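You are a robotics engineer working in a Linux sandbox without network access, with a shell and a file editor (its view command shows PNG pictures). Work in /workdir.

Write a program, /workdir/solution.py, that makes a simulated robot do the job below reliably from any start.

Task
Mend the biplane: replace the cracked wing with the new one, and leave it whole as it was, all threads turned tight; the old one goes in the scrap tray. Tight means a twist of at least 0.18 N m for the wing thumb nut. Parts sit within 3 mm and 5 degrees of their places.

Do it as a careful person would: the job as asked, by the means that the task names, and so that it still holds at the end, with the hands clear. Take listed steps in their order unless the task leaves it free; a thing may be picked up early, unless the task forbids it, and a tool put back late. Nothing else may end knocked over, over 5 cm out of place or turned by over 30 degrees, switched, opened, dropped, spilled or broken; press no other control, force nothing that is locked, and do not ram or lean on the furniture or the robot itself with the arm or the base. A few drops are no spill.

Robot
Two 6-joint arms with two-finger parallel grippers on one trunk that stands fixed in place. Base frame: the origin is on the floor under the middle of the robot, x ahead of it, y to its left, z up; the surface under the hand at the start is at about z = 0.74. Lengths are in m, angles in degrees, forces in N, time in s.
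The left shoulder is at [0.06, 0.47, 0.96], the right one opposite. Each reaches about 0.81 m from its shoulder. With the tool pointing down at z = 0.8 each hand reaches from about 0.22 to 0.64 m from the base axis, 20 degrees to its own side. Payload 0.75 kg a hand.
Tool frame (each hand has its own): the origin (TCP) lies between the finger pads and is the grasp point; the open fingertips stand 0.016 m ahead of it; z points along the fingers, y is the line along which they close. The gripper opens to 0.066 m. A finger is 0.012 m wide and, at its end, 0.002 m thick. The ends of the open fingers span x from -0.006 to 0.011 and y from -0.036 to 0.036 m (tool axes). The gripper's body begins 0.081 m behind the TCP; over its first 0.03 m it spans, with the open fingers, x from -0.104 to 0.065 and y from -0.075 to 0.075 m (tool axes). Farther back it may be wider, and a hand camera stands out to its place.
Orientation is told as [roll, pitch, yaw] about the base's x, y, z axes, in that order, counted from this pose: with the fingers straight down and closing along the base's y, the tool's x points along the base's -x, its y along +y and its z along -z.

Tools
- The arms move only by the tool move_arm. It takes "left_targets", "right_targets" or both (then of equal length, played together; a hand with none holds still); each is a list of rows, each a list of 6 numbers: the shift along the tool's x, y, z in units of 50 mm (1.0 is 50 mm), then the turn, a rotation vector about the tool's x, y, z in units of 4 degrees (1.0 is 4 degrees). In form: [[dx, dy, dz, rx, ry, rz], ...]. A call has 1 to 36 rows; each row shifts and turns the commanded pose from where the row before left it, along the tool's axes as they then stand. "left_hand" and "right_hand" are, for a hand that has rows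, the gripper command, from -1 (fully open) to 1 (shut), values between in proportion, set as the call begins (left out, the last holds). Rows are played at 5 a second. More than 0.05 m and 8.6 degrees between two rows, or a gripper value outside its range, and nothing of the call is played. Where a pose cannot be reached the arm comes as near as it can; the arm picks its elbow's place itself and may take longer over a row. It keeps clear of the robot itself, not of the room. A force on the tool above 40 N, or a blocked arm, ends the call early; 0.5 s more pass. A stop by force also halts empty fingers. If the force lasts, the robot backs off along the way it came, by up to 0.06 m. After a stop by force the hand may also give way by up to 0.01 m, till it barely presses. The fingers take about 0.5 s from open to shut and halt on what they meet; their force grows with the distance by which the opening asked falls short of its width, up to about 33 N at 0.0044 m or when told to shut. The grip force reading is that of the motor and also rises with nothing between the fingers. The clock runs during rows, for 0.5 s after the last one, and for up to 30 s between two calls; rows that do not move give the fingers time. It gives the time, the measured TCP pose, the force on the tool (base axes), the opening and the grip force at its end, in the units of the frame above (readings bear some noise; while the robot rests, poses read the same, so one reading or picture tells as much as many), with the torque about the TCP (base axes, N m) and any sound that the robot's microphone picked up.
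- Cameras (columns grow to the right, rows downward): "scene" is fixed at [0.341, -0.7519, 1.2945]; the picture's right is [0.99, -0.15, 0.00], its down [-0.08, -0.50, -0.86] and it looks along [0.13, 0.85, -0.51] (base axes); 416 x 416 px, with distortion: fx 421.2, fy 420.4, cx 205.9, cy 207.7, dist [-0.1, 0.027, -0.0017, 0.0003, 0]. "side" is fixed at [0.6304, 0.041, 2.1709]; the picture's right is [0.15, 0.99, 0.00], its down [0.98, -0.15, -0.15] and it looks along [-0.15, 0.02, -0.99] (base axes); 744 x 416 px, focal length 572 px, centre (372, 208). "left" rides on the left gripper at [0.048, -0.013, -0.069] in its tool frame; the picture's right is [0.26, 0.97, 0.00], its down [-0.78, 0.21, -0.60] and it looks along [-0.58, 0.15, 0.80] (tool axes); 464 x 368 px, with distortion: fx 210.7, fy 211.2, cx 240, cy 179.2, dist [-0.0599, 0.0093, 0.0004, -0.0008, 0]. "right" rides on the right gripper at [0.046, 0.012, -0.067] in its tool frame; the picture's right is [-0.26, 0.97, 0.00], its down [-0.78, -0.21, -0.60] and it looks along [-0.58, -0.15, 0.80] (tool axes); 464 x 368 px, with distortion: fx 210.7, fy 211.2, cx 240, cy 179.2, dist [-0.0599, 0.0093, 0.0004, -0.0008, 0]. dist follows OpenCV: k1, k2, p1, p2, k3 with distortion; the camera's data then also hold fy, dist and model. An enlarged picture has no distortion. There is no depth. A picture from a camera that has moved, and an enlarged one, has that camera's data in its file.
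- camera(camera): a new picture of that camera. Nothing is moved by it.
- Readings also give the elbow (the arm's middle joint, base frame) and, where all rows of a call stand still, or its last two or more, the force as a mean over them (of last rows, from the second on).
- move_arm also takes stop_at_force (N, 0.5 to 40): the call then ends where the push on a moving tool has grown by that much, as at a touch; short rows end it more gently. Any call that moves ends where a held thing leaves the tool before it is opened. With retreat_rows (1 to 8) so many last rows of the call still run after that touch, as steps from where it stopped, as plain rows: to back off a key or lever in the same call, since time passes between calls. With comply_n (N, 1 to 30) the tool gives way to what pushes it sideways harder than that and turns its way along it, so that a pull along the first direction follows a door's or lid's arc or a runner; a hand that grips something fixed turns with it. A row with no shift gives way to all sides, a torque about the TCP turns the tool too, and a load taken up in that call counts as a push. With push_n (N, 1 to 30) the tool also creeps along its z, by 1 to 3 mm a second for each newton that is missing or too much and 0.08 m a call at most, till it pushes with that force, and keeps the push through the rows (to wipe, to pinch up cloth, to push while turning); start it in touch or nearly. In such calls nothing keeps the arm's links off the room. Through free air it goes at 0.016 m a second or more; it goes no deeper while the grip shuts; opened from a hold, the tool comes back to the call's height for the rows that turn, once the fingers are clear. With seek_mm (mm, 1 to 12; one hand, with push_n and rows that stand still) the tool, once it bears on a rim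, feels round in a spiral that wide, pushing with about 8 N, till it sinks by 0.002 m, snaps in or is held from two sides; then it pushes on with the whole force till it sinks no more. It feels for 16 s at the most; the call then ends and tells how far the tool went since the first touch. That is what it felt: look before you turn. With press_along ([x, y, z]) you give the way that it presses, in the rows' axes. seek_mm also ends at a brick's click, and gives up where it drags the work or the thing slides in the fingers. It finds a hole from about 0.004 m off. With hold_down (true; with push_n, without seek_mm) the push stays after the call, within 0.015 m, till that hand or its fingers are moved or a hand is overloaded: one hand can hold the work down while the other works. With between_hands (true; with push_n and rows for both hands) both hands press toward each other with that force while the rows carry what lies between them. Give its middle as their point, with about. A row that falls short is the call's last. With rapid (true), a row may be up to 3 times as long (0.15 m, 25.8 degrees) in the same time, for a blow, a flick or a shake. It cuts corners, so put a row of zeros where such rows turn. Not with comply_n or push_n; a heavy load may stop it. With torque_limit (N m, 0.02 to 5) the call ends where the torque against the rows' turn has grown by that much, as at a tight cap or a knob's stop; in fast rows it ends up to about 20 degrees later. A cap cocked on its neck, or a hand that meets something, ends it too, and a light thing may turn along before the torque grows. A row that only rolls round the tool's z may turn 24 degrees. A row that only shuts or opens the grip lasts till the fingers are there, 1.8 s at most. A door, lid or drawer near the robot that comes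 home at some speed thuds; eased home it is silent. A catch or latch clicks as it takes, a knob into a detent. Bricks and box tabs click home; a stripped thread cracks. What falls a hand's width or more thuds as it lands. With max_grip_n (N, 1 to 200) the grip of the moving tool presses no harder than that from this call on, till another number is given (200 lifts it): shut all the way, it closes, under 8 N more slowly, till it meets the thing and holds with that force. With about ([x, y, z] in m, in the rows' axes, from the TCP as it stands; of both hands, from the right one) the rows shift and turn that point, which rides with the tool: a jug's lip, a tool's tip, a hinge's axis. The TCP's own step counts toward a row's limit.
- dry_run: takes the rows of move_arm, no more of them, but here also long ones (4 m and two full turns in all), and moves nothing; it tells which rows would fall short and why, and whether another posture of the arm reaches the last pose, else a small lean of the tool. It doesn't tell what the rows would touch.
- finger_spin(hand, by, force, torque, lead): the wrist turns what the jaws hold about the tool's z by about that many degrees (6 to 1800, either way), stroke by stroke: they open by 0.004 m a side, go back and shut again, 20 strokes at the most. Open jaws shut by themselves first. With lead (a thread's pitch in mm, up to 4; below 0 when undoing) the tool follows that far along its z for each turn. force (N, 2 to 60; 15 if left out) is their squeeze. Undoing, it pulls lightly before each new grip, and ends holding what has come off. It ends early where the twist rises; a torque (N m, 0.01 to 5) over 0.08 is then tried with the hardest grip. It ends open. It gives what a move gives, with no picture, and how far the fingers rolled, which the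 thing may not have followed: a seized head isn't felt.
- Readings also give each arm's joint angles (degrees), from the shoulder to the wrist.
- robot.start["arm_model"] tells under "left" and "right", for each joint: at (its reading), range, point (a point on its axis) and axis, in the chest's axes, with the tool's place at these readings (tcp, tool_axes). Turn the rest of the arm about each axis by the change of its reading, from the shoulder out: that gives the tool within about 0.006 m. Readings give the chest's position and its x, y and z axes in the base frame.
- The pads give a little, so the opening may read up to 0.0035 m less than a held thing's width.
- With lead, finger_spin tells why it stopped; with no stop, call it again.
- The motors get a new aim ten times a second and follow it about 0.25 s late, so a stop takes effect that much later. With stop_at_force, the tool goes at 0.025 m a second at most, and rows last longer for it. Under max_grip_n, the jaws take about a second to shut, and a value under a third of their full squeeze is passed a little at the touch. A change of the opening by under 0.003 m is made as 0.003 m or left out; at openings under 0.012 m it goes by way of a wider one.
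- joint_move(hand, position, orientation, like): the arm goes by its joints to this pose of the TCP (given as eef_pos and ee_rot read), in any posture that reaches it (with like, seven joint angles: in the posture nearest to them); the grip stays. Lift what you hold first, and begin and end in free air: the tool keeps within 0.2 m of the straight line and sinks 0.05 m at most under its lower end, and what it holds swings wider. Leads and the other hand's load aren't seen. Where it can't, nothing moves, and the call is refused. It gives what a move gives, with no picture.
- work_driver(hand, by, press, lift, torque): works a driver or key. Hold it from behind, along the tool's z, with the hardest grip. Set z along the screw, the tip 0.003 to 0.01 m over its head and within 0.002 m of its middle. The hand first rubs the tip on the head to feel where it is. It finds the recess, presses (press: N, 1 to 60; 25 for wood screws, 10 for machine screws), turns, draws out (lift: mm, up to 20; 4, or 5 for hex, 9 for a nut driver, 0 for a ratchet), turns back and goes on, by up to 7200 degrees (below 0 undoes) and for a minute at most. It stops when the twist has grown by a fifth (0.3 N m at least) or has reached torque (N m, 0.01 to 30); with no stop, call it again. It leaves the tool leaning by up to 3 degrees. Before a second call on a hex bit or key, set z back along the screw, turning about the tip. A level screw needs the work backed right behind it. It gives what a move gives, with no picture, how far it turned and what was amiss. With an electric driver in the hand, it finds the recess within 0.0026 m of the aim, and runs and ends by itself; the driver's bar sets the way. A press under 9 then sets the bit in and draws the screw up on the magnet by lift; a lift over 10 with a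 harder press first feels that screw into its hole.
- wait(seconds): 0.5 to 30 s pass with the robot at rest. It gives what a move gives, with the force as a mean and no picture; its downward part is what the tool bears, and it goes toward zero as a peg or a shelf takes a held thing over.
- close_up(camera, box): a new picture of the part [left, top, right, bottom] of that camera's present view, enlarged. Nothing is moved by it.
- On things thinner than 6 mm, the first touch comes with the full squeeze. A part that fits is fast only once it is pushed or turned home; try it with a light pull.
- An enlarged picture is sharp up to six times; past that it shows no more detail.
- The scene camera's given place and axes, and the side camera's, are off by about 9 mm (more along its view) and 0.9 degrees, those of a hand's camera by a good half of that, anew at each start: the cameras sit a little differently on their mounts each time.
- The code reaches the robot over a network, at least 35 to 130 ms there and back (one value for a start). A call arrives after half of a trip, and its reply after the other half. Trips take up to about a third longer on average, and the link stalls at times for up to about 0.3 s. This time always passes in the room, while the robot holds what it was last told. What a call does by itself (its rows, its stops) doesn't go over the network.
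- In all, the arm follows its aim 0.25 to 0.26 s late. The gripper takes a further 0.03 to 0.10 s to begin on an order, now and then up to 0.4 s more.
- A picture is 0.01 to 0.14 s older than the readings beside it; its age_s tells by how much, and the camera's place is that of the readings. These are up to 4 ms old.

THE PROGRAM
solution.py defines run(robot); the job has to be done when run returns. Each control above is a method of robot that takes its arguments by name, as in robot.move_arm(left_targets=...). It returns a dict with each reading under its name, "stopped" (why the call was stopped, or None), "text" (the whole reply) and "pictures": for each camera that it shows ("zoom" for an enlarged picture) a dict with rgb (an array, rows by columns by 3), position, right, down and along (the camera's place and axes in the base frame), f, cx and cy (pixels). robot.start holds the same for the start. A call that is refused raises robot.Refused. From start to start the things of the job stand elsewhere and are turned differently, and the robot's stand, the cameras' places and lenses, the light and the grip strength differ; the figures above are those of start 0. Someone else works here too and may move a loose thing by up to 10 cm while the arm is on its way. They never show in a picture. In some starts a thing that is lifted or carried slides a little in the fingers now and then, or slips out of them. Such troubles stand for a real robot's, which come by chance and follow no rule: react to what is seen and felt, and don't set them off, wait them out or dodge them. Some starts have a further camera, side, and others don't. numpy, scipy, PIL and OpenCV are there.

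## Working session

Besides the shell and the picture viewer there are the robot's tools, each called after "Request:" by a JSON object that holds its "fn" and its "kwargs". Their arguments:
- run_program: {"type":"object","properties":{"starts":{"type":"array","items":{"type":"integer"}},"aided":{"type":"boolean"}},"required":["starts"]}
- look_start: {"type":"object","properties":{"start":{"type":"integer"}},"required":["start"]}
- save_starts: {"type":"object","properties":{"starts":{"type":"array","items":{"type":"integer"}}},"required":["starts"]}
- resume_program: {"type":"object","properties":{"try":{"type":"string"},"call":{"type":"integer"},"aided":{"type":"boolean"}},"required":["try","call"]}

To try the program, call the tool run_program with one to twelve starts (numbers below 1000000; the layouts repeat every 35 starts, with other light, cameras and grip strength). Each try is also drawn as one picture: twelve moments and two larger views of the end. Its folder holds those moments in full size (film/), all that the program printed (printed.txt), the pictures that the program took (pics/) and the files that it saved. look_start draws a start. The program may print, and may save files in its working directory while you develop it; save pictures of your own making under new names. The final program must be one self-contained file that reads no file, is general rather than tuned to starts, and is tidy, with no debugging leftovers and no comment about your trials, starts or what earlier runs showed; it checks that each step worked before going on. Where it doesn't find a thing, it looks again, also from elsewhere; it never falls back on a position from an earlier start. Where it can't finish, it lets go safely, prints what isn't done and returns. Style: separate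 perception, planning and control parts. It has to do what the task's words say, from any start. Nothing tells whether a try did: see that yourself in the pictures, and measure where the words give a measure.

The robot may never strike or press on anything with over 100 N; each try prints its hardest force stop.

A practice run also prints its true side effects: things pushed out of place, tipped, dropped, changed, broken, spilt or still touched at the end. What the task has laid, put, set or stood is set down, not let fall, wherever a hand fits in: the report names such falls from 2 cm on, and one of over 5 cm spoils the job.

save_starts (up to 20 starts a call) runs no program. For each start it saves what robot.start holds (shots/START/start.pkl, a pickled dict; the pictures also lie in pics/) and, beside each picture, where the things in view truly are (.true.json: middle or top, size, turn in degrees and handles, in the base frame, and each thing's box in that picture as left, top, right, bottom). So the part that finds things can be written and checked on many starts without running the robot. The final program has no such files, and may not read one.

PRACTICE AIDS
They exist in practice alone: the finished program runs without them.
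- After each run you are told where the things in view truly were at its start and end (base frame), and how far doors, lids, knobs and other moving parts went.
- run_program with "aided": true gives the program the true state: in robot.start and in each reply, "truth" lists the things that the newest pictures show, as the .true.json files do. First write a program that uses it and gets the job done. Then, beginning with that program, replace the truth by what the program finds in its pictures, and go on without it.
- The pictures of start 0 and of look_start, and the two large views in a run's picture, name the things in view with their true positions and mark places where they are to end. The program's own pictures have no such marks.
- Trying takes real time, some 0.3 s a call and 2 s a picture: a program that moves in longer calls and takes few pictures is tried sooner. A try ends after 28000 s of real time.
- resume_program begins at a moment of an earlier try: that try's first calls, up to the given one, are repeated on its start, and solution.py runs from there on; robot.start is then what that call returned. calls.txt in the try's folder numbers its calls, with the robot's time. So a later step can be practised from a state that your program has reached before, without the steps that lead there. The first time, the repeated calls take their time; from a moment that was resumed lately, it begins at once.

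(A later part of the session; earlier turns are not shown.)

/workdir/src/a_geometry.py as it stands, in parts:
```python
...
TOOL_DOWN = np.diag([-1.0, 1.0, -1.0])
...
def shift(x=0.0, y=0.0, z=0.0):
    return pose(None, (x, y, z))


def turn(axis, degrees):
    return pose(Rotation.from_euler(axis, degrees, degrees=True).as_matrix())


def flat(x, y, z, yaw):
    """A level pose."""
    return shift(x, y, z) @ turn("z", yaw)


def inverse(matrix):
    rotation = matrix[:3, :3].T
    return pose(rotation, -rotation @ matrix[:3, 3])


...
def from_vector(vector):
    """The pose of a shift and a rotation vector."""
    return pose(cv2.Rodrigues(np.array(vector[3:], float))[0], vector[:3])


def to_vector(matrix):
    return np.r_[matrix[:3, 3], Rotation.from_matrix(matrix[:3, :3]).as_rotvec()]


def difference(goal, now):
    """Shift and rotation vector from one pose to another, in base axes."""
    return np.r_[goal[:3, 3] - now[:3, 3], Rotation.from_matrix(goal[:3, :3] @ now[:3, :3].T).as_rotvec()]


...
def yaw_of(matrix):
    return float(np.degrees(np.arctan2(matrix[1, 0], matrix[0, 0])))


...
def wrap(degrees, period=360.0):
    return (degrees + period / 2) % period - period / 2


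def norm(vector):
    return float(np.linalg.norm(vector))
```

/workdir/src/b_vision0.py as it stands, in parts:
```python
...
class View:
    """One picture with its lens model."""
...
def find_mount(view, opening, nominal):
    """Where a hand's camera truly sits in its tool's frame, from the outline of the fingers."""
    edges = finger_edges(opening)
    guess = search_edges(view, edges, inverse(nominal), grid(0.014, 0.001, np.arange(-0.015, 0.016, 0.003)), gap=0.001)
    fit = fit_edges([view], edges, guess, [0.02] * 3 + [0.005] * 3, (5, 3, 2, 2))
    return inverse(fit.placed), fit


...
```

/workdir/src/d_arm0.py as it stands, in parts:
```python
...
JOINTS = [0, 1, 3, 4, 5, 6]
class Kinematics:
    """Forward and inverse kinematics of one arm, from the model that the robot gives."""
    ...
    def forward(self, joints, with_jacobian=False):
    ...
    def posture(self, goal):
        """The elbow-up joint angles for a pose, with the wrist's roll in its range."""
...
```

```bash
cd /workdir; cat > src/e_hand0.py <<'E'
class Link:
    """The connection to the robot; keeps the newest readings."""

    def __init__(self, robot):
        self.robot, self.start, self.readings = robot, robot.start, robot.start

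    def call(self, name, **arguments):
        reply = getattr(self.robot, name)(**arguments)
        if "left_eef_pos" in reply:
            self.readings = reply
        return reply

    def picture(self, camera, box=None):
        if box is None:
            return View(self.call("camera", camera=camera)["pictures"][camera])
        return View(self.call("close_up", camera=camera, box=[int(round(v)) for v in box])["pictures"]["zoom"])


SHAKE = np.radians([0.55, 1.2, 0.9, 0.55, 0.6, 0.6])


class Hand:
    def __init__(self, link, side):
        self.link, self.side = link, side
        self.arm = Kinematics(link.start, side)
        self.aim = self.read_pose()
        self.offsets = np.zeros(6)
        self.bias = np.zeros(6)
        view = View(link.start["pictures"][side])
        self.nominal_mount = inverse(self.aim) @ view.given
        self.mount, _ = find_mount(view, self.reading("width"), self.nominal_mount)

    def reading(self, name):
        return self.link.readings[f"{self.side}_{name}"]

    def read_pose(self):
        rotation = Rotation.from_euler("xyz", self.reading("ee_rot"), degrees=True).as_matrix()
        return pose(rotation @ TOOL_DOWN, self.reading("eef_pos"))

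    def joints(self):
        return self.arm.inverse(self.read_pose(), np.radians(self.reading("joint angles"))[JOINTS])

    def pose(self):
        return self.arm.forward(self.joints() + self.offsets)

    def play(self, aims, grip=None, **options):
        rows = []
        for aim in aims:
            step = to_vector(inverse(self.aim) @ aim)
            rows.append([float(v) for v in np.r_[step[:3] / 0.05, np.degrees(step[3:]) / 4]])
            self.aim = aim
        if grip is not None:
            options[f"{self.side}_hand"] = float(grip)
        for first in range(0, len(rows), 36):
            reply = self.link.call("move_arm", **{f"{self.side}_targets": rows[first:first + 36]}, **options)
            if reply["stopped"]:
                break
        return reply

    def path(self, target, step=0.03):
        start = self.arm.inverse(self.aim, self.joints())
        end = self.arm.forward(target)
        count = int(max(1, np.ceil(norm(end[:3, 3] - self.aim[:3, 3]) / step)))
        while True:
            aims = [pose(self.arm.forward(start + (target - start) * t)[:3, :3], self.aim[:3, 3] * (1 - t) + end[:3, 3] * t)
                    for t in np.arange(1, count + 1) / count]
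            if max(norm(difference(a, b)[3:]) for a, b in zip(aims, [self.aim] + aims)) < np.radians(8.3):
                return aims
            count += 1

    def shake(self, target, swings=10, hold=2, size=1.0):
        aims = []
        for k in range(swings):
            aims += [self.arm.forward(target + SHAKE * size * (1 - k / swings) * (-1) ** k)] * hold
        return aims + [self.arm.forward(target)]

    def move(self, goal, step=0.03, settle=False, swings=10, hold=2, size=1.0, **options):
        target = self.arm.posture(goal) - self.offsets
        aims = self.path(target + self.bias, step)
        if settle:
            aims += self.shake(target + self.bias, swings, hold, size)
        return self.play(aims, **options)


def down(x, y, z, yaw, pitch=0.0):
    return flat(x, y, z, yaw) @ turn("y", pitch) @ pose(TOOL_DOWN)


E
cat > src/z_dev.py <<'E'
import pickle, sys, time
np.set_printoptions(precision=2, suppress=True, linewidth=200)
LOG = []
OUT = open('out.txt', 'w')
def say(*a): print(*a, file=OUT, flush=True)
_call = Link.call
def _logged(self, name, **k):
    r = _call(self, name, **k)
    LOG.append((len(LOG) + 1, name, k, dict(r), {a: b for a, b in self.readings.items() if a != 'pictures'}))
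    if r.get('truth'):
        for t in r['truth']:
            if 'centre' in t: TRUTH[t['name']] = t
    return r
Link.call = _logged
TRUTH = {}
def truth(name):
    t = TRUTH[name]; return flat(t['centre'][0], t['centre'][1], t['foot_top_z'][1], t['yaw'])
def show(h, t=''):
    r = h.link.readings; s = h.side
    say(len(LOG), t, 't', r['time'], r[s+'_eef_pos'], r[s+'_ee_rot'], 'F', r[s+'_ft_force'], 'T', r[s+'_torque'], 'w', r[s+'_width'], r[s+'_finger_force'], r['stopped'] or '')
def extra(r):
    return ' | '.join(l for l in r['text'].split('\n') if not l.startswith(('left_', 'right_', 'chest', 'time', 'left joints', 'right joints')))
def run(robot):
    for t in robot.start.get('truth', []):
        if 'centre' in t: TRUTH[t['name']] = t
    try: experiment(robot)
    except Exception:
        import traceback; say(traceback.format_exc()); print('EXC')
    finally: pickle.dump((robot.start, LOG), open('log.pkl', 'wb'))
E
cat > e.py <<'E'
def experiment(robot):
    link=Link(robot);h=Hand(link,'left');rng=np.random.default_rng(1)
    U=truth('upper wing');N=truth('new wing')
    for d in(.57,.58,.59,.6,.61):
        g=down(.06+d,.47,.76,0);st=to_vector(inverse(h.aim)@g)
        say(d,link.call('dry_run',left_targets=[list(st[:3]/.05)+list(np.degrees(st[3:])/4)])['text'])
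    variants=[(10,2,1),(10,1,1.5),(6,2,1),(8,1,1.2)]
    for k in range(16):
        O=U if k<10 else N
        yaw=wrap(yaw_of(O)+90,180) if k<6 or k>=10 and k<14 else rng.uniform(-120,60)
        pitch=0 if k%4<3 or k<6 else 20
        g=down(O[0,3]+rng.normal()*.008,O[1,3]+rng.normal()*.008,O[2,3]+rng.uniform(.06,.10),yaw,pitch)@shift(x=.01)
        if k in(0,10): h.move(shift(z=.97-g[2,3])@g)
        v=variants[k%4]
        h.move(g,settle=k not in(4,5),swings=v[0],hold=v[1],size=v[2])
        say(k,v,difference(h.read_pose(),g)[:3]*1000,np.degrees(h.joints()-h.arm.posture(g)),link.readings['time'])
        link.picture('left')
E
cat > build.sh <<'E'
cat src/a_geometry.py src/b_vision0.py src/d_arm0.py src/e_hand0.py src/z_dev.py e.py > solution.py
E
sh build.sh
```

```text
(no output)
```

Request:
{"fn": "run_program", "kwargs": {"starts": [0,6,16], "aided": true}}

```text
start 0: the program ran to its end; ended at 8 s after 9 calls; force stops 0; side effects: none; picture: runs/007_start0/film.png
truly, at the start (base frame, m): biplane fuselage middle [0.451, 0.126, 0.799], turned 140.0 degrees; new wing middle [0.472, 0.361, 0.757], turned -72.0 degrees; red cabin block middle [0.473, 0.152, 0.822], turned 140.0 degrees; upper wing middle [0.473, 0.152, 0.822], turned 140.0 degrees; wing thumb nut middle [0.473, 0.152, 0.852], turned 140.0 degrees; cracked wing middle [0.473, 0.152, 0.801], turned 140.0 degrees; scrap tray top [0.55, -0.2, 0.744], turned -90.0 degrees; scrap tray middle [0.55, -0.2, 0.751], turned -90.0 degrees
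truly, at the end (base frame, m): biplane fuselage middle [0.451, 0.126, 0.799], turned 140.0 degrees; new wing middle [0.472, 0.361, 0.757], turned -72.0 degrees; red cabin block middle [0.473, 0.152, 0.822], turned 140.0 degrees; upper wing middle [0.473, 0.152, 0.822], turned 140.0 degrees; wing thumb nut middle [0.473, 0.152, 0.852], turned 140.0 degrees; cracked wing middle [0.473, 0.152, 0.801], turned 140.0 degrees; scrap tray top [0.55, -0.2, 0.744], turned -90.0 degrees; leaflet middle [0.776, 0.101, 0.873], turned -82.0 degrees; scrap tray middle [0.55, -0.2, 0.751], turned -90.0 degrees
EXC

start 6: the program ran to its end; ended at 9 s after 9 calls; force stops 0; side effects: none; picture: runs/007_start6/film.png
truly, at the start (base frame, m): biplane fuselage middle [0.458, 0.135, 0.799], turned 166.0 degrees; new wing middle [0.477, 0.364, 0.757], turned -90.0 degrees; red cabin block middle [0.466, 0.167, 0.822], turned 166.0 degrees; upper wing middle [0.466, 0.167, 0.822], turned 166.0 degrees; wing thumb nut middle [0.466, 0.167, 0.852], turned 166.0 degrees; cracked wing middle [0.466, 0.167, 0.801], turned 166.0 degrees; scrap tray top [0.5, -0.2, 0.744], turned -90.0 degrees; scrap tray middle [0.5, -0.2, 0.751], turned -90.0 degrees; wing rest middle [0.477, 0.364, 0.747], turned -90.0 degrees; leaflet middle [0.743, 0.019, 0.873], turned -87.0 degrees
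truly, at the end (base frame, m): biplane fuselage middle [0.458, 0.135, 0.799], turned 166.0 degrees; new wing middle [0.477, 0.364, 0.757], turned -90.0 degrees; red cabin block middle [0.466, 0.167, 0.822], turned 166.0 degrees; upper wing middle [0.466, 0.167, 0.822], turned 166.0 degrees; wing thumb nut middle [0.466, 0.167, 0.852], turned 166.0 degrees; cracked wing middle [0.466, 0.167, 0.801], turned 166.0 degrees; scrap tray top [0.5, -0.2, 0.744], turned -90.0 degrees; wing rest middle [0.477, 0.364, 0.747], turned -90.0 degrees; leaflet middle [0.743, 0.019, 0.873], turned -87.0 degrees; scrap tray middle [0.5, -0.2, 0.751], turned -90.0 degrees
EXC

start 16: the program ran to its end; ended at 9 s after 9 calls; force stops 0; side effects: none; picture: runs/007_start16/film.png
truly, at the start (base frame, m): biplane fuselage middle [0.436, 0.068, 0.799], turned 175.0 degrees; new wing middle [0.503, 0.344, 0.757], turned -79.0 degrees; red cabin block middle [0.439, 0.102, 0.822], turned 175.0 degrees; upper wing middle [0.439, 0.102, 0.822], turned 175.0 degrees; wing thumb nut middle [0.439, 0.102, 0.852], turned 175.0 degrees; cracked wing middle [0.439, 0.102, 0.801], turned 175.0 degrees; scrap tray top [0.5, -0.25, 0.744], turned -90.0 degrees; wing rest middle [0.503, 0.344, 0.747], turned -79.0 degrees; scrap tray middle [0.5, -0.25, 0.751], turned -90.0 degrees
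truly, at the end (base frame, m): biplane fuselage middle [0.436, 0.068, 0.799], turned 175.0 degrees; new wing middle [0.503, 0.344, 0.757], turned -79.0 degrees; red cabin block middle [0.439, 0.102, 0.822], turned 175.0 degrees; upper wing middle [0.439, 0.102, 0.822], turned 175.0 degrees; wing thumb nut middle [0.439, 0.102, 0.852], turned 175.0 degrees; cracked wing middle [0.439, 0.102, 0.801], turned 175.0 degrees; scrap tray top [0.5, -0.25, 0.744], turned -90.0 degrees; wing rest middle [0.503, 0.344, 0.747], turned -79.0 degrees; scrap tray middle [0.5, -0.25, 0.751], turned -90.0 degrees; leaflet middle [0.79, 0.079, 0.873], turned -86.0 degrees
EXC
```

```bash
cd /workdir; cat runs/007_start0/out.txt; tail -16 runs/007_start6/out.txt
```

```text
0.57 every row is in reach
0.58 every row is in reach
0.59 every row is in reach
0.6 every row is in reach
0.61 left hand would fall short: row 1 (row 1: joint 2 at its end (1 is at the shoulder); short by 0.016 m and 0.0 degrees; no clear posture reaches the last pose from here; it does with the tool turned by [0.0, -15.0, 0.0] degrees about the base axes)
0 (10, 2, 1) [ 0.16  0.49 -4.67] [-0.    0.72 -0.37 -0.13  0.34 -0.08] 8.0
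Traceback (most recent call last):
  File "solution.py", line 465, in run
    try: experiment(robot)
         ~~~~~~~~~~^^^^^^^
  File "solution.py", line 483, in experiment
    h.move(g,settle=k not in(4,5),swings=v[0],hold=v[1],size=v[2])
    ~~~~~~^^^^^^^^^^^^^^^^^^^^^^^^^^^^^^^^^^^^^^^^^^^^^^^^^^^^^^^^
  File "solution.py", line 433, in move
    return self.play(aims, **options)
           ~~~~~~~~~^^^^^^^^^^^^^^^^^
  File "solution.py", line 406, in play
    reply = self.link.call("move_arm", **{f"{self.side}_targets": rows[first:first + 36]}, **options)
  File "solution.py", line 447, in _logged
    r = _call(self, name, **k)
  File "solution.py", line 359, in call
    reply = getattr(self.robot, name)(**arguments)
Refused: row 3 steps farther than a row can; nothing moved

  File "solution.py", line 433, in move
    return self.play(aims, **options)
           ~~~~~~~~~^^^^^^^^^^^^^^^^^
  File "solution.py", line 406, in play
    reply = self.link.call("move_arm", **{f"{self.side}_targets": rows[first:first + 36]}, **options)
  File "solution.py", line 447, in _logged
    r = _call(self, name, **k)
  File "solution.py", line 359, in call
    reply = getattr(self.robot, name)(**arguments)
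           ~~~~~~~~~~~~^^
Refused: row 3 steps farther than a row can; nothing moved
```

```bash
cd /workdir && ls && cat build.sh && wc -l src/* e.py && cat src/a_geometry.py src/d_arm0.py src/e_hand0.py src/z_dev.py e.py
```

```text
build.sh
dev.py
e.py
kin.py
mont.py
pics
runs
shots
solution.py
src
start0
t1.py
t2.py
t3.py
t4.py
t5.py
t6.py
tmp
vis0.py
xlib.py
cat src/a_geometry.py src/b_vision0.py src/d_arm0.py src/e_hand0.py src/z_dev.py e.py > solution.py
   81 src/a_geometry.py
  205 src/b_vision0.py
   65 src/d_arm0.py
   88 src/e_hand0.py
   29 src/z_dev.py
   17 e.py
  485 total
import cv2
import numpy as np
from scipy.ndimage import map_coordinates
from scipy.spatial.transform import Rotation

# =============================================================================
# Geometry helpers. Poses are 4x4 matrices, lengths metres, yaws degrees.
# =============================================================================

TOOL_DOWN = np.diag([-1.0, 1.0, -1.0])


def pose(rotation=None, position=(0.0, 0.0, 0.0)):
    matrix = np.eye(4)
    matrix[:3, 3] = position
    if rotation is not None:
        matrix[:3, :3] = rotation
    return matrix


def shift(x=0.0, y=0.0, z=0.0):
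    return pose(None, (x, y, z))


def turn(axis, degrees):
    return pose(Rotation.from_euler(axis, degrees, degrees=True).as_matrix())


def flat(x, y, z, yaw):
    """A level pose."""
    return shift(x, y, z) @ turn("z", yaw)


def inverse(matrix):
    rotation = matrix[:3, :3].T
    return pose(rotation, -rotation @ matrix[:3, 3])


def apply(matrix, points):
    return np.asarray(points, float) @ matrix[:3, :3].T + matrix[:3, 3]


def from_vector(vector):
    """The pose of a shift and a rotation vector."""
    return pose(cv2.Rodrigues(np.array(vector[3:], float))[0], vector[:3])


def to_vector(matrix):
    return np.r_[matrix[:3, 3], Rotation.from_matrix(matrix[:3, :3]).as_rotvec()]


def difference(goal, now):
    """Shift and rotation vector from one pose to another, in base axes."""
    return np.r_[goal[:3, 3] - now[:3, 3], Rotation.from_matrix(goal[:3, :3] @ now[:3, :3].T).as_rotvec()]


def orthonormal(matrix):
    u, _, v = np.linalg.svd(matrix)
    return u @ v


def yaw_of(matrix):
    return float(np.degrees(np.arctan2(matrix[1, 0], matrix[0, 0])))


def tilt_of(matrix):
    return float(np.degrees(np.arccos(np.clip(abs(matrix[2, 2]), 0.0, 1.0))))


def levelled(matrix, z=None):
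    return flat(matrix[0, 3], matrix[1, 3], matrix[2, 3] if z is None else z, yaw_of(matrix))


def wrap(degrees, period=360.0):
    return (degrees + period / 2) % period - period / 2


def norm(vector):
    return float(np.linalg.norm(vector))


# =============================================================================
# Control: kinematics and motion of one hand
# =============================================================================

JOINTS = [0, 1, 3, 4, 5, 6]


class Kinematics:
    """Forward and inverse kinematics of one arm, from the model that the robot gives."""

    def __init__(self, start, side):
        model = start["arm_model"][side]
        chest = pose(orthonormal(np.array(start["chest axes"], float).T), start["chest position"])
        self.at = np.radians(model["at"])[JOINTS]
        self.limits = np.radians(model["range"])[JOINTS]
        self.points = apply(chest, np.array(model["point"])[JOINTS])
        axes = np.array(model["axis"])[JOINTS] @ chest[:3, :3].T
        self.axes = axes / np.linalg.norm(axes, axis=1)[:, None]
        self.tool = chest @ pose(orthonormal(np.array(model["tool_axes"]).T), model["tcp"])
        self.shoulder = self.points[1]
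        self.hand_length = norm(self.tool[:3, 3] - self.points[4])

    def forward(self, joints, with_jacobian=False):
        chain, axes, points = np.eye(4), [], []
        for axis, point, angle in zip(self.axes, self.points, joints - self.at):
            axes.append(chain[:3, :3] @ axis)
            points.append(apply(chain, point))
            rotation = cv2.Rodrigues(axis * angle)[0]
            chain = chain @ pose(rotation, point - rotation @ point)
        tool = chain @ self.tool
        if not with_jacobian:
            return tool
        return tool, np.vstack([np.cross(axes, tool[:3, 3] - np.array(points)).T, np.transpose(axes)])

    def inverse(self, goal, seed):
        joints = np.array(seed, float)
        for _ in range(40):
            tool, jacobian = self.forward(joints, True)
            error = difference(goal, tool)
            if abs(error).max() < 2e-6:
                break
            step = np.linalg.solve(jacobian.T @ jacobian + 1e-6 * np.eye(6), jacobian.T @ error)
            joints += step * min(1.0, 0.4 / abs(step).max())
            joints[2] = max(joints[2], STRAIGHT_ELBOW)
        return joints

    def posture(self, goal):
        """The elbow-up joint angles for a pose, with the wrist's roll in its range."""
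        wrist = goal[:3, 3] - self.hand_length * goal[:3, 2] - self.shoulder
        base = np.arctan2(wrist[1], wrist[0]) * np.sign(self.axes[0, 2])
        seed = np.r_[base, np.radians([25.0, 80.0, 0.0, 75.0, 0.0])]
        tool = self.forward(seed)
        seed[5] = np.radians(yaw_of(inverse(tool) @ goal)) * np.sign(self.axes[5] @ self.tool[:3, 2])
        joints = self.inverse(goal, seed)
        joints[5] = np.radians(wrap(np.degrees(joints[5])))
        return joints

    def stretch(self, goal):
        """Distance from the shoulder to the wrist at a pose."""
        return norm(goal[:3, 3] - self.hand_length * goal[:3, 2] - self.shoulder)


STRAIGHT_ELBOW = np.radians(14.0)


class Link:
    """The connection to the robot; keeps the newest readings."""

    def __init__(self, robot):
        self.robot, self.start, self.readings = robot, robot.start, robot.start

    def call(self, name, **arguments):
        reply = getattr(self.robot, name)(**arguments)
        if "left_eef_pos" in reply:
            self.readings = reply
        return reply

    def picture(self, camera, box=None):
        if box is None:
            return View(self.call("camera", camera=camera)["pictures"][camera])
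        return View(self.call("close_up", camera=camera, box=[int(round(v)) for v in box])["pictures"]["zoom"])


SHAKE = np.radians([0.55, 1.2, 0.9, 0.55, 0.6, 0.6])


class Hand:
    def __init__(self, link, side):
        self.link, self.side = link, side
        self.arm = Kinematics(link.start, side)
        self.aim = self.read_pose()
        self.offsets = np.zeros(6)
        self.bias = np.zeros(6)
        view = View(link.start["pictures"][side])
        self.nominal_mount = inverse(self.aim) @ view.given
        self.mount, _ = find_mount(view, self.reading("width"), self.nominal_mount)

    def reading(self, name):
        return self.link.readings[f"{self.side}_{name}"]

    def read_pose(self):
        rotation = Rotation.from_euler("xyz", self.reading("ee_rot"), degrees=True).as_matrix()
        return pose(rotation @ TOOL_DOWN, self.reading("eef_pos"))

    def joints(self):
        return self.arm.inverse(self.read_pose(), np.radians(self.reading("joint angles"))[JOINTS])

    def pose(self):
        return self.arm.forward(self.joints() + self.offsets)

    def play(self, aims, grip=None, **options):
        rows = []
        for aim in aims:
            step = to_vector(inverse(self.aim) @ aim)
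            rows.append([float(v) for v in np.r_[step[:3] / 0.05, np.degrees(step[3:]) / 4]])
            self.aim = aim
        if grip is not None:
            options[f"{self.side}_hand"] = float(grip)
        for first in range(0, len(rows), 36):
            reply = self.link.call("move_arm", **{f"{self.side}_targets": rows[first:first + 36]}, **options)
            if reply["stopped"]:
                break
        return reply

    def path(self, target, step=0.03):
        start = self.arm.inverse(self.aim, self.joints())
        end = self.arm.forward(target)
        count = int(max(1, np.ceil(norm(end[:3, 3] - self.aim[:3, 3]) / step)))
        while True:
            aims = [pose(self.arm.forward(start + (target - start) * t)[:3, :3], self.aim[:3, 3] * (1 - t) + end[:3, 3] * t)
                    for t in np.arange(1, count + 1) / count]
            if max(norm(difference(a, b)[3:]) for a, b in zip(aims, [self.aim] + aims)) < np.radians(8.3):
                return aims
            count += 1

    def shake(self, target, swings=10, hold=2, size=1.0):
        aims = []
        for k in range(swings):
            aims += [self.arm.forward(target + SHAKE * size * (1 - k / swings) * (-1) ** k)] * hold
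        return aims + [self.arm.forward(target)]

    def move(self, goal, step=0.03, settle=False, swings=10, hold=2, size=1.0, **options):
        target = self.arm.posture(goal) - self.offsets
        aims = self.path(target + self.bias, step)
        if settle:
            aims += self.shake(target + self.bias, swings, hold, size)
        return self.play(aims, **options)


def down(x, y, z, yaw, pitch=0.0):
    return flat(x, y, z, yaw) @ turn("y", pitch) @ pose(TOOL_DOWN)


import pickle, sys, time
np.set_printoptions(precision=2, suppress=True, linewidth=200)
LOG = []
OUT = open('out.txt', 'w')
def say(*a): print(*a, file=OUT, flush=True)
_call = Link.call
def _logged(self, name, **k):
    r = _call(self, name, **k)
    LOG.append((len(LOG) + 1, name, k, dict(r), {a: b for a, b in self.readings.items() if a != 'pictures'}))
    if r.get('truth'):
        for t in r['truth']:
            if 'centre' in t: TRUTH[t['name']] = t
    return r
Link.call = _logged
TRUTH = {}
def truth(name):
    t = TRUTH[name]; return flat(t['centre'][0], t['centre'][1], t['foot_top_z'][1], t['yaw'])
def show(h, t=''):
    r = h.link.readings; s = h.side
    say(len(LOG), t, 't', r['time'], r[s+'_eef_pos'], r[s+'_ee_rot'], 'F', r[s+'_ft_force'], 'T', r[s+'_torque'], 'w', r[s+'_width'], r[s+'_finger_force'], r['stopped'] or '')
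def extra(r):
    return ' | '.join(l for l in r['text'].split('\n') if not l.startswith(('left_', 'right_', 'chest', 'time', 'left joints', 'right joints')))
def run(robot):
    for t in robot.start.get('truth', []):
        if 'centre' in t: TRUTH[t['name']] = t
    try: experiment(robot)
    except Exception:
        import traceback; say(traceback.format_exc()); print('EXC')
    finally: pickle.dump((robot.start, LOG), open('log.pkl', 'wb'))
def experiment(robot):
    link=Link(robot);h=Hand(link,'left');rng=np.random.default_rng(1)
    U=truth('upper wing');N=truth('new wing')
    for d in(.57,.58,.59,.6,.61):
        g=down(.06+d,.47,.76,0);st=to_vector(inverse(h.aim)@g)
        say(d,link.call('dry_run',left_targets=[list(st[:3]/.05)+list(np.degrees(st[3:])/4)])['text'])
    variants=[(10,2,1),(10,1,1.5),(6,2,1),(8,1,1.2)]
    for k in range(16):
        O=U if k<10 else N
        yaw=wrap(yaw_of(O)+90,180) if k<6 or k>=10 and k<14 else rng.uniform(-120,60)
        pitch=0 if k%4<3 or k<6 else 20
        g=down(O[0,3]+rng.normal()*.008,O[1,3]+rng.normal()*.008,O[2,3]+rng.uniform(.06,.10),yaw,pitch)@shift(x=.01)
        if k in(0,10): h.move(shift(z=.97-g[2,3])@g)
        v=variants[k%4]
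        h.move(g,settle=k not in(4,5),swings=v[0],hold=v[1],size=v[2])
        say(k,v,difference(h.read_pose(),g)[:3]*1000,np.degrees(h.joints()-h.arm.posture(g)),link.readings['time'])
        link.picture('left')
```

```bash
cd /workdir && cat src/b_vision0.py && cat dev.py mont.py && cat shots/0/pics/*scene*.true.json | head -150
```

```text
# =============================================================================
# Perception: pictures and edge models
# =============================================================================

BRIGHT, REDNESS, GREY = (0.3, 0.7, 0.0), (1.0, 0.0, 0.0), (0.45, 0.35, 0.2)


class View:
    """One picture with its lens model."""

    def __init__(self, picture):
        self.rgb = np.asarray(picture["rgb"], np.float32)
        self.height, self.width = self.rgb.shape[:2]
        self.focal = np.array([picture["f"], picture.get("fy", picture["f"])], float)
        self.centre = np.array([picture["cx"], picture["cy"]], float) - 0.5
        self.distortion = np.array(picture.get("dist", np.zeros(5)), float)
        axes = np.array([picture["right"], picture["down"], picture["along"]], float).T
        self.given = pose(orthonormal(axes), picture["position"])
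        self.hidden = np.zeros((self.height, self.width), np.uint8)
        self._blurred = {}

    def project(self, points):
        """Pixels of points given in the camera's frame."""
        depth = np.maximum(points[..., 2], 1e-3)
        x, y = points[..., 0] / depth, points[..., 1] / depth
        k1, k2, p1, p2, k3 = self.distortion
        r2 = np.minimum(x * x + y * y, 2.5)
        gain = 1 + r2 * (k1 + r2 * (k2 + r2 * k3))
        u = x * gain + 2 * p1 * x * y + p2 * (r2 + 2 * x * x)
        v = y * gain + p1 * (r2 + 2 * y * y) + 2 * p2 * x * y
        return np.stack([u, v], -1) * self.focal + self.centre

    def rays(self, pixels):
        """Directions, in the camera's frame, of pixels."""
        lens = np.array([[self.focal[0], 0, self.centre[0]], [0, self.focal[1], self.centre[1]], [0, 0, 1]])
        ideal = cv2.undistortPoints(np.asarray(pixels, float).reshape(-1, 1, 2), lens, self.distortion)[:, 0]
        return np.c_[ideal, np.ones(len(ideal))]

    def blurred(self, sigma):
        if sigma not in self._blurred:
            self._blurred[sigma] = cv2.GaussianBlur(self.rgb, (0, 0), sigma)
        return self._blurred[sigma]

    def colours(self, pixels, sigma):
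        image, where = self.blurred(sigma), [pixels[..., 1], pixels[..., 0]]
        return np.stack([map_coordinates(image[..., c], where, order=1, mode="nearest") for c in range(3)], -1)

    def indices(self, pixels):
        return (np.clip(np.rint(pixels[..., 1]), 0, self.height - 1).astype(int),
                np.clip(np.rint(pixels[..., 0]), 0, self.width - 1).astype(int))

    def shows(self, points):
        pixels = self.project(points)
        inside = (pixels > 2).all(-1) & (pixels < (self.width - 3, self.height - 3)).all(-1)
        inside &= (points[..., 2] > 0.01) & (np.linalg.norm(points[..., :2], axis=-1) < 1.6 * points[..., 2])
        return inside & (self.hidden[self.indices(pixels)] == 0)


def segment(a, b, bright_side, colour=BRIGHT, step=0.002, trim=0.0008):
    """Samples of a straight edge: point, tangent, side on which the colour is stronger, colour weights."""
    a, b = np.array(a, float), np.array(b, float)
    length = norm(b - a)
    tangent = (b - a) / length
    count = max(1, round((length - 2 * trim) / step))
    along = trim + (np.arange(count) + 0.5) / count * (length - 2 * trim)
    side = np.array(bright_side, float) - tangent * (tangent @ bright_side)
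    return [np.r_[a + tangent * d, tangent, side / norm(side), colour] for d in along]


def circle(radius, z, outward, colour=BRIGHT, count=16):
    angles = np.arange(count) * 2 * np.pi / count
    return [np.r_[radius * c, radius * s, z, -s, c, 0, outward * c, outward * s, 0, colour]
            for c, s in zip(np.cos(angles), np.sin(angles))]


def wing_edges(half_span, slotted):
    """Edges of a wing's top face; the origin is at its hole, x runs along the span."""
    half_chord, corner = 0.023, 0.015
    edges = []
    for a in (1, -1):
        for b in (1, -1):
            mirror = np.array([a, b, 1.0])
            edges += segment((0, b * half_chord, 0), (a * (half_span - 0.022), b * half_chord, 0), (0, -b, 0), step=0.003)
            middle = np.array([half_span - corner, half_chord - corner, 0]) * mirror
            arc = [middle + corner * np.array([np.cos(t), np.sin(t), 0]) * mirror for t in np.radians([0, 30, 60])]
            for p, q in zip(arc, arc[1:]):
                edges += segment(p, q, middle - p)
            if slotted:
                x = a * (0.062 + b * 0.0034)
                edges += segment((x, -0.0124, 0), (x, 0.0124, 0), (a * b, 0, 0))
                edges += segment((a * 0.0586, b * 0.0124, 0), (a * 0.0654, b * 0.0124, 0), (0, b, 0))
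        edges += segment((a * half_span, -0.008, 0), (a * half_span, 0.008, 0), (-a, 0, 0))
        for inset, side in ((0.0217, -a), (0.0135, a)):
            x = a * (half_span - inset)
            edges += segment((x, -0.0205, 0), (x, 0.0205, 0), (side, 0, 0), REDNESS)
    if slotted:
        edges += circle(0.0033, 0, 1)
    return np.array(edges)


def finger_edges(opening):
    """The straight parts of the fingers' outline as the hand's camera sees it, in the tool's frame."""
    lines = [((8.52, 2.51, 15.0), (13.19, 12.45, -8.0), (1, 0.3, 0.3), 0.002),
             ((8.0, 0.05, 16.06), (-1.0, -0.1, 15.9), (0, -1, 0.3), 0.001),
             ((-2.47, 0.19, 13.0), (-21.63, 5.55, -40.0), (-0.5, -1, 0.3), 0.003)]
    edges = []
    for sign in (1, -1):
        mirror = np.array([1, sign, 1.0])
        for a, b, side, step in lines:
            a, b = [(np.array(p) / 1000 + (0, opening / 2, 0)) * mirror for p in (a, b)]
            edges += segment(a, b, side * mirror, GREY, step, 0.0005)
    return np.array(edges)


def find_edges(view, edges, placed, reach, sigma):
    """Look along each sample's normal for its edge: pixels found, normals, which were found, which are in view."""
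    points, rotation = apply(placed, edges[:, :3]), placed[:3, :3]
    pixels = view.project(points)
    tangents = view.project(points + 1e-4 * edges[:, 3:6] @ rotation.T) - pixels
    normals = np.c_[-tangents[:, 1], tangents[:, 0]]
    normals /= np.linalg.norm(normals, axis=1)[:, None] + 1e-12
    sides = view.project(points + 1e-4 * edges[:, 6:9] @ rotation.T) - pixels
    normals *= np.where((sides * normals).sum(1) < 0, -1.0, 1.0)[:, None]
    steps = np.arange(-reach - 1, reach + 1.01, 0.5)
    profile = (view.colours(pixels[:, None] + steps[:, None] * normals[:, None], sigma) * edges[:, None, 9:12]).sum(-1)
    slope, steps = profile[:, 2:] - profile[:, :-2], steps[1:-1]
    best = 1 + np.argmax(slope[:, 1:-1] * (1 - 0.3 * (steps[1:-1] / reach) ** 2), 1)
    before, peak, after = (slope[np.arange(len(best)), best + k] for k in (-1, 0, 1))
    offset = steps[best] + 0.25 * np.clip((before - after) / np.minimum(before - 2 * peak + after, -1e-6), -2, 2)
    visible = view.shows(points)
    found = visible & (peak > 3.0 / max(sigma, 1.0)) & (peak >= before) & (peak >= after)
    return pixels + offset[:, None] * normals, normals, found, visible


class Fit:
    """A model's pose in a camera's frame, with how well the picture supports it."""

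    def __init__(self, placed, information, matched, visible):
        self.placed, self.information, self.matched, self.visible = placed, information, matched, visible
        self.share = matched / max(visible, 1)


def fit_edges(views, edges, guess, spread, reaches=(8, 4, 2.5, 2, 2), prior=None):
    """Move a model, within about `spread` of `prior` (in its own axes), until its edges lie on those in the views."""
    prior = guess if prior is None else prior
    stiffness = 1 / np.asarray(spread, float) ** 2
    placed = guess
    for reach in reaches:
        sigma = 1.5 if reach > 6 else 1.0 if reach > 3 else 0.7
        models = [edges(view, placed) if callable(edges) else edges for view in views]
        seen = [find_edges(view, model, placed, reach, sigma) for view, model in zip(views, models)]

        def residuals(at):
            return np.concatenate([((view.project(apply(at, model[found, :3])) - pixels[found]) * normals[found]).sum(1)
                                   for view, model, (pixels, normals, found, _) in zip(views, models, seen)])

        for iteration in range(4):
            error = residuals(placed)
            jacobian = np.stack([(residuals(placed @ nudge) - error) / 1e-6 for nudge in NUDGES], 1)
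            scale = max(reach * 0.5 ** (iteration + 1), 0.35)
            weight = 1 / (1 + (error / scale) ** 2) ** 2 / PIXEL_NOISE ** 2
            information = jacobian.T @ (jacobian * weight[:, None])
            pull = jacobian.T @ (weight * error) + stiffness * to_vector(inverse(prior) @ placed)
            placed = placed @ from_vector(-np.linalg.solve(information + np.diag(stiffness), pull))
    return Fit(placed, information, int((abs(residuals(placed)) < 0.8).sum()), int(sum(s[3].sum() for s in seen)))


NUDGES = [from_vector(1e-6 * row) for row in np.eye(6)]
PIXEL_NOISE = 0.7


def search_edges(view, edges, guess, shifts, yaws=(0.0,), gap=0.002):
    """The best of a grid of shifts and yaws of a model, by the contrast across its edges."""
    edges = edges[::max(1, len(edges) // 100)]
    size = gap * view.focal[0] / max(norm(guess[:3, 3]), 0.05)
    image = view.blurred(round(max(0.7, 0.4 * size), 1))
    best_score, best = -np.inf, guess
    for yaw in yaws:
        turned = turn("z", yaw)
        points = apply(turned, edges[:, :3])[None] + shifts[:, None]
        across = gap * apply(turned, edges[:, 6:9])
        bright, dark = (apply(guess, points + s * across) for s in (1, -1))
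        contrast = ((image[view.indices(view.project(bright))] - image[view.indices(view.project(dark))]) * edges[:, 9:12]).sum(-1)
        scores = (np.clip(contrast, -30, 40) * view.shows(bright)).sum(1)
        k = int(np.argmax(scores))
        if scores[k] > best_score:
            best_score, best = scores[k], guess @ shift(*shifts[k]) @ turned
    return best


def grid(radius, step, heights=(0.0,)):
    line = np.arange(-round(radius / step), round(radius / step) + 1) * step
    return np.array([(x, y, z) for x in line for y in line for z in heights])


def find_mount(view, opening, nominal):
    """Where a hand's camera truly sits in its tool's frame, from the outline of the fingers."""
    edges = finger_edges(opening)
    guess = search_edges(view, edges, inverse(nominal), grid(0.014, 0.001, np.arange(-0.015, 0.016, 0.003)), gap=0.001)
    fit = fit_edges([view], edges, guess, [0.02] * 3 + [0.005] * 3, (5, 3, 2, 2))
    return inverse(fit.placed), fit


LOWER_WING_EDGES, UPPER_WING_EDGES = wing_edges(0.100, True), wing_edges(0.112, False)

import json,cv2,numpy as np,pickle,glob
from scipy.spatial.transform import Rotation as Rot
def load(f):
    d=json.load(open(f[:-4]+'.json'))
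    d={k:(np.array(v) if isinstance(v,list) else v) for k,v in d.items()}
    d['rgb']=cv2.imread(f)[:,:,::-1].copy(); return d
def KD(p):
    K=np.array([[p['f'],0,p['cx']],[0,p.get('fy',p['f']),p['cy']],[0,0,1.]])
    return K,np.array(p.get('dist',np.zeros(5)),float)
def camR(p):
    R=np.array([p['right'],p['down'],p['along']]).T
    u,_,v=np.linalg.svd(R); return u@v
def proj(p,P,R=None,t=None):
    R=camR(p) if R is None else R; t=p['position'] if t is None else t
    K,D=KD(p); Q=(np.asarray(P,float)-t)@R
    return cv2.projectPoints(Q.reshape(-1,1,3),np.zeros(3),np.zeros(3),K,D)[0].reshape(-1,2)
def rectify(p,R,t,z,xr,yr,res=0.0002):
    xs=np.arange(xr[0],xr[1],res);ys=np.arange(yr[1],yr[0],-res)
    X,Y=np.meshgrid(xs,ys);P=np.stack([X,Y,np.full_like(X,z)],-1).reshape(-1,3)
    uv=proj(p,P,R,t).reshape(len(ys),len(xs),2).astype(np.float32)
    im=cv2.remap(p['rgb'],uv[...,0],uv[...,1],cv2.INTER_CUBIC)[:,:,::-1].copy()
    for v in np.arange(np.ceil(xr[0]*100),xr[1]*100):
        u=int(round((v/100-xr[0])/res));cv2.line(im,(u,0),(u,8),(0,255,0));cv2.putText(im,str(int(v*10)),(u,20),0,.35,(0,255,0))
    for v in np.arange(np.ceil(yr[0]*100),yr[1]*100):
        u=int(round((yr[1]-v/100)/res));cv2.line(im,(0,u),(8,u),(0,255,0));cv2.putText(im,str(int(v*10)),(10,u),0,.35,(0,255,0))
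    return im
def Rz(a): return Rot.from_euler('z',a,degrees=True).as_matrix()
import sys,cv2,numpy as np
def mont(files,out,cols,scale=1.0,labels=None):
    ims=[cv2.imread(f) if isinstance(f,str) else f for f in files]
    ims=[cv2.resize(i,None,fx=scale,fy=scale,interpolation=cv2.INTER_CUBIC if scale>1 else cv2.INTER_AREA) for i in ims]
    h=max(i.shape[0] for i in ims);w=max(i.shape[1] for i in ims)
    rows=(len(ims)+cols-1)//cols
    M=np.zeros((rows*h,cols*w,3),np.uint8)
    for k,i in enumerate(ims):
        M[k//cols*h:k//cols*h+i.shape[0],k%cols*w:k%cols*w+i.shape[1]]=i
        if labels: cv2.putText(M,str(labels[k]),(k%cols*w+3,k//cols*h+14),0,0.5,(0,255,0),1)
    cv2.imwrite(out,M)
if __name__=='__main__':
    mont(sys.argv[4:],sys.argv[1],int(sys.argv[2]),float(sys.argv[3]),[f.split('/')[-1][:-4] for f in sys.argv[4:]])
{"time_s": 0.0, "things": [{"name": "biplane fuselage", "centre": [0.451, 0.126, 0.799], "size": [0.11, 0.196, 0.117], "yaw": 140.0, "tilt": 0, "foot_top_z": [0.74, 0.857], "box": [155, 173, 231, 241]}, {"name": "new wing", "centre": [0.472, 0.361, 0.757], "size": [0.2, 0.046, 0.006], "yaw": -72.0, "tilt": 0, "foot_top_z": [0.754, 0.76], "box": [172, 161, 197, 185]}, {"name": "red cabin block", "centre": [0.473, 0.152, 0.822], "size": [0.024, 0.045, 0.036], "yaw": 140.0, "tilt": 0, "foot_top_z": [0.804, 0.84], "box": [193, 184, 210, 198]}, {"name": "upper wing", "centre": [0.473, 0.152, 0.822], "size": [0.224, 0.046, 0.048], "yaw": 140.0, "tilt": 0, "foot_top_z": [0.798, 0.846], "box": [160, 166, 246, 203]}, {"name": "wing thumb nut", "centre": [0.473, 0.152, 0.852], "size": [0.028, 0.028, 0.013], "yaw": 140.0, "tilt": 0, "foot_top_z": [0.846, 0.859], "box": [196, 171, 208, 179]}, {"name": "cracked wing", "centre": [0.473, 0.152, 0.801], "size":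 [0.2, 0.046, 0.006], "yaw": 140.0, "tilt": 0, "foot_top_z": [0.798, 0.804], "box": [166, 181, 240, 210]}, {"name": "scrap tray", "top": [0.55, -0.2, 0.744], "size": [0.26, 0.11], "yaw": -90.0}, {"name": "scrap tray", "centre": [0.55, -0.2, 0.751], "size": [0.27, 0.12, 0.022], "yaw": -90.0, "tilt": 0, "foot_top_z": [0.74, 0.762], "box": [226, 256, 332, 374]}]}
```

View /workdir/start0/pics/000_scene.png

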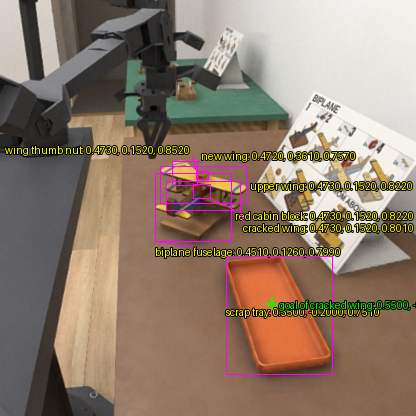

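View /workdir/start0/pics/000_left.png

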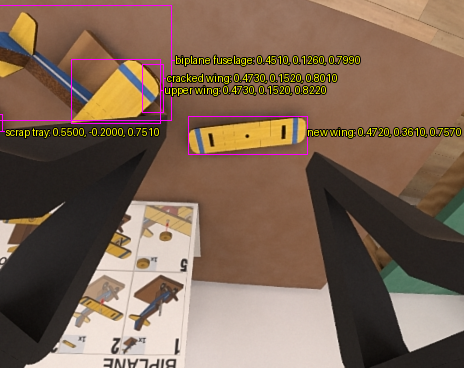

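```bash
cd /workdir && python3 - <<'E'
s=open('src/e_hand0.py').read()
old=s[s.index("        rows = []\n        for aim in aims:"):s.index("        if grip is not None:")]
new='''        rows = []
        for aim in aims:
            step = to_vector(inverse(self.aim) @ aim)
            parts = int(max(norm(step[:3]) / 0.049, norm(step[3:]) / np.radians(8.5))) + 1
            start = self.aim
            for k in range(1, parts + 1):
                nxt = start @ from_vector(step * k / parts)
                row = to_vector(inverse(self.aim) @ nxt)
                rows.append([float(v) for v in np.r_[row[:3] / 0.05, np.degrees(row[3:]) / 4]])
                self.aim = nxt
'''
s=s.replace(old,new)
s=s.replace("SHAKE = np.radians([0.55, 1.2, 0.9, 0.55, 0.6, 0.6])","SHAKE = np.radians([0.55, 1.2, -0.9, 0.55, 0.6, 0.6])")
open('src/e_hand0.py','w').write(s)
E
sed -i '/for d in(.57/,+2d' e.py && cat e.py && sh build.sh
```

```text
def experiment(robot):
    link=Link(robot);h=Hand(link,'left');rng=np.random.default_rng(1)
    U=truth('upper wing');N=truth('new wing')
    variants=[(10,2,1),(10,1,1.5),(6,2,1),(8,1,1.2)]
    for k in range(16):
        O=U if k<10 else N
        yaw=wrap(yaw_of(O)+90,180) if k<6 or k>=10 and k<14 else rng.uniform(-120,60)
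        pitch=0 if k%4<3 or k<6 else 20
        g=down(O[0,3]+rng.normal()*.008,O[1,3]+rng.normal()*.008,O[2,3]+rng.uniform(.06,.10),yaw,pitch)@shift(x=.01)
        if k in(0,10): h.move(shift(z=.97-g[2,3])@g)
        v=variants[k%4]
        h.move(g,settle=k not in(4,5),swings=v[0],hold=v[1],size=v[2])
        say(k,v,difference(h.read_pose(),g)[:3]*1000,np.degrees(h.joints()-h.arm.posture(g)),link.readings['time'])
        link.picture('left')
```

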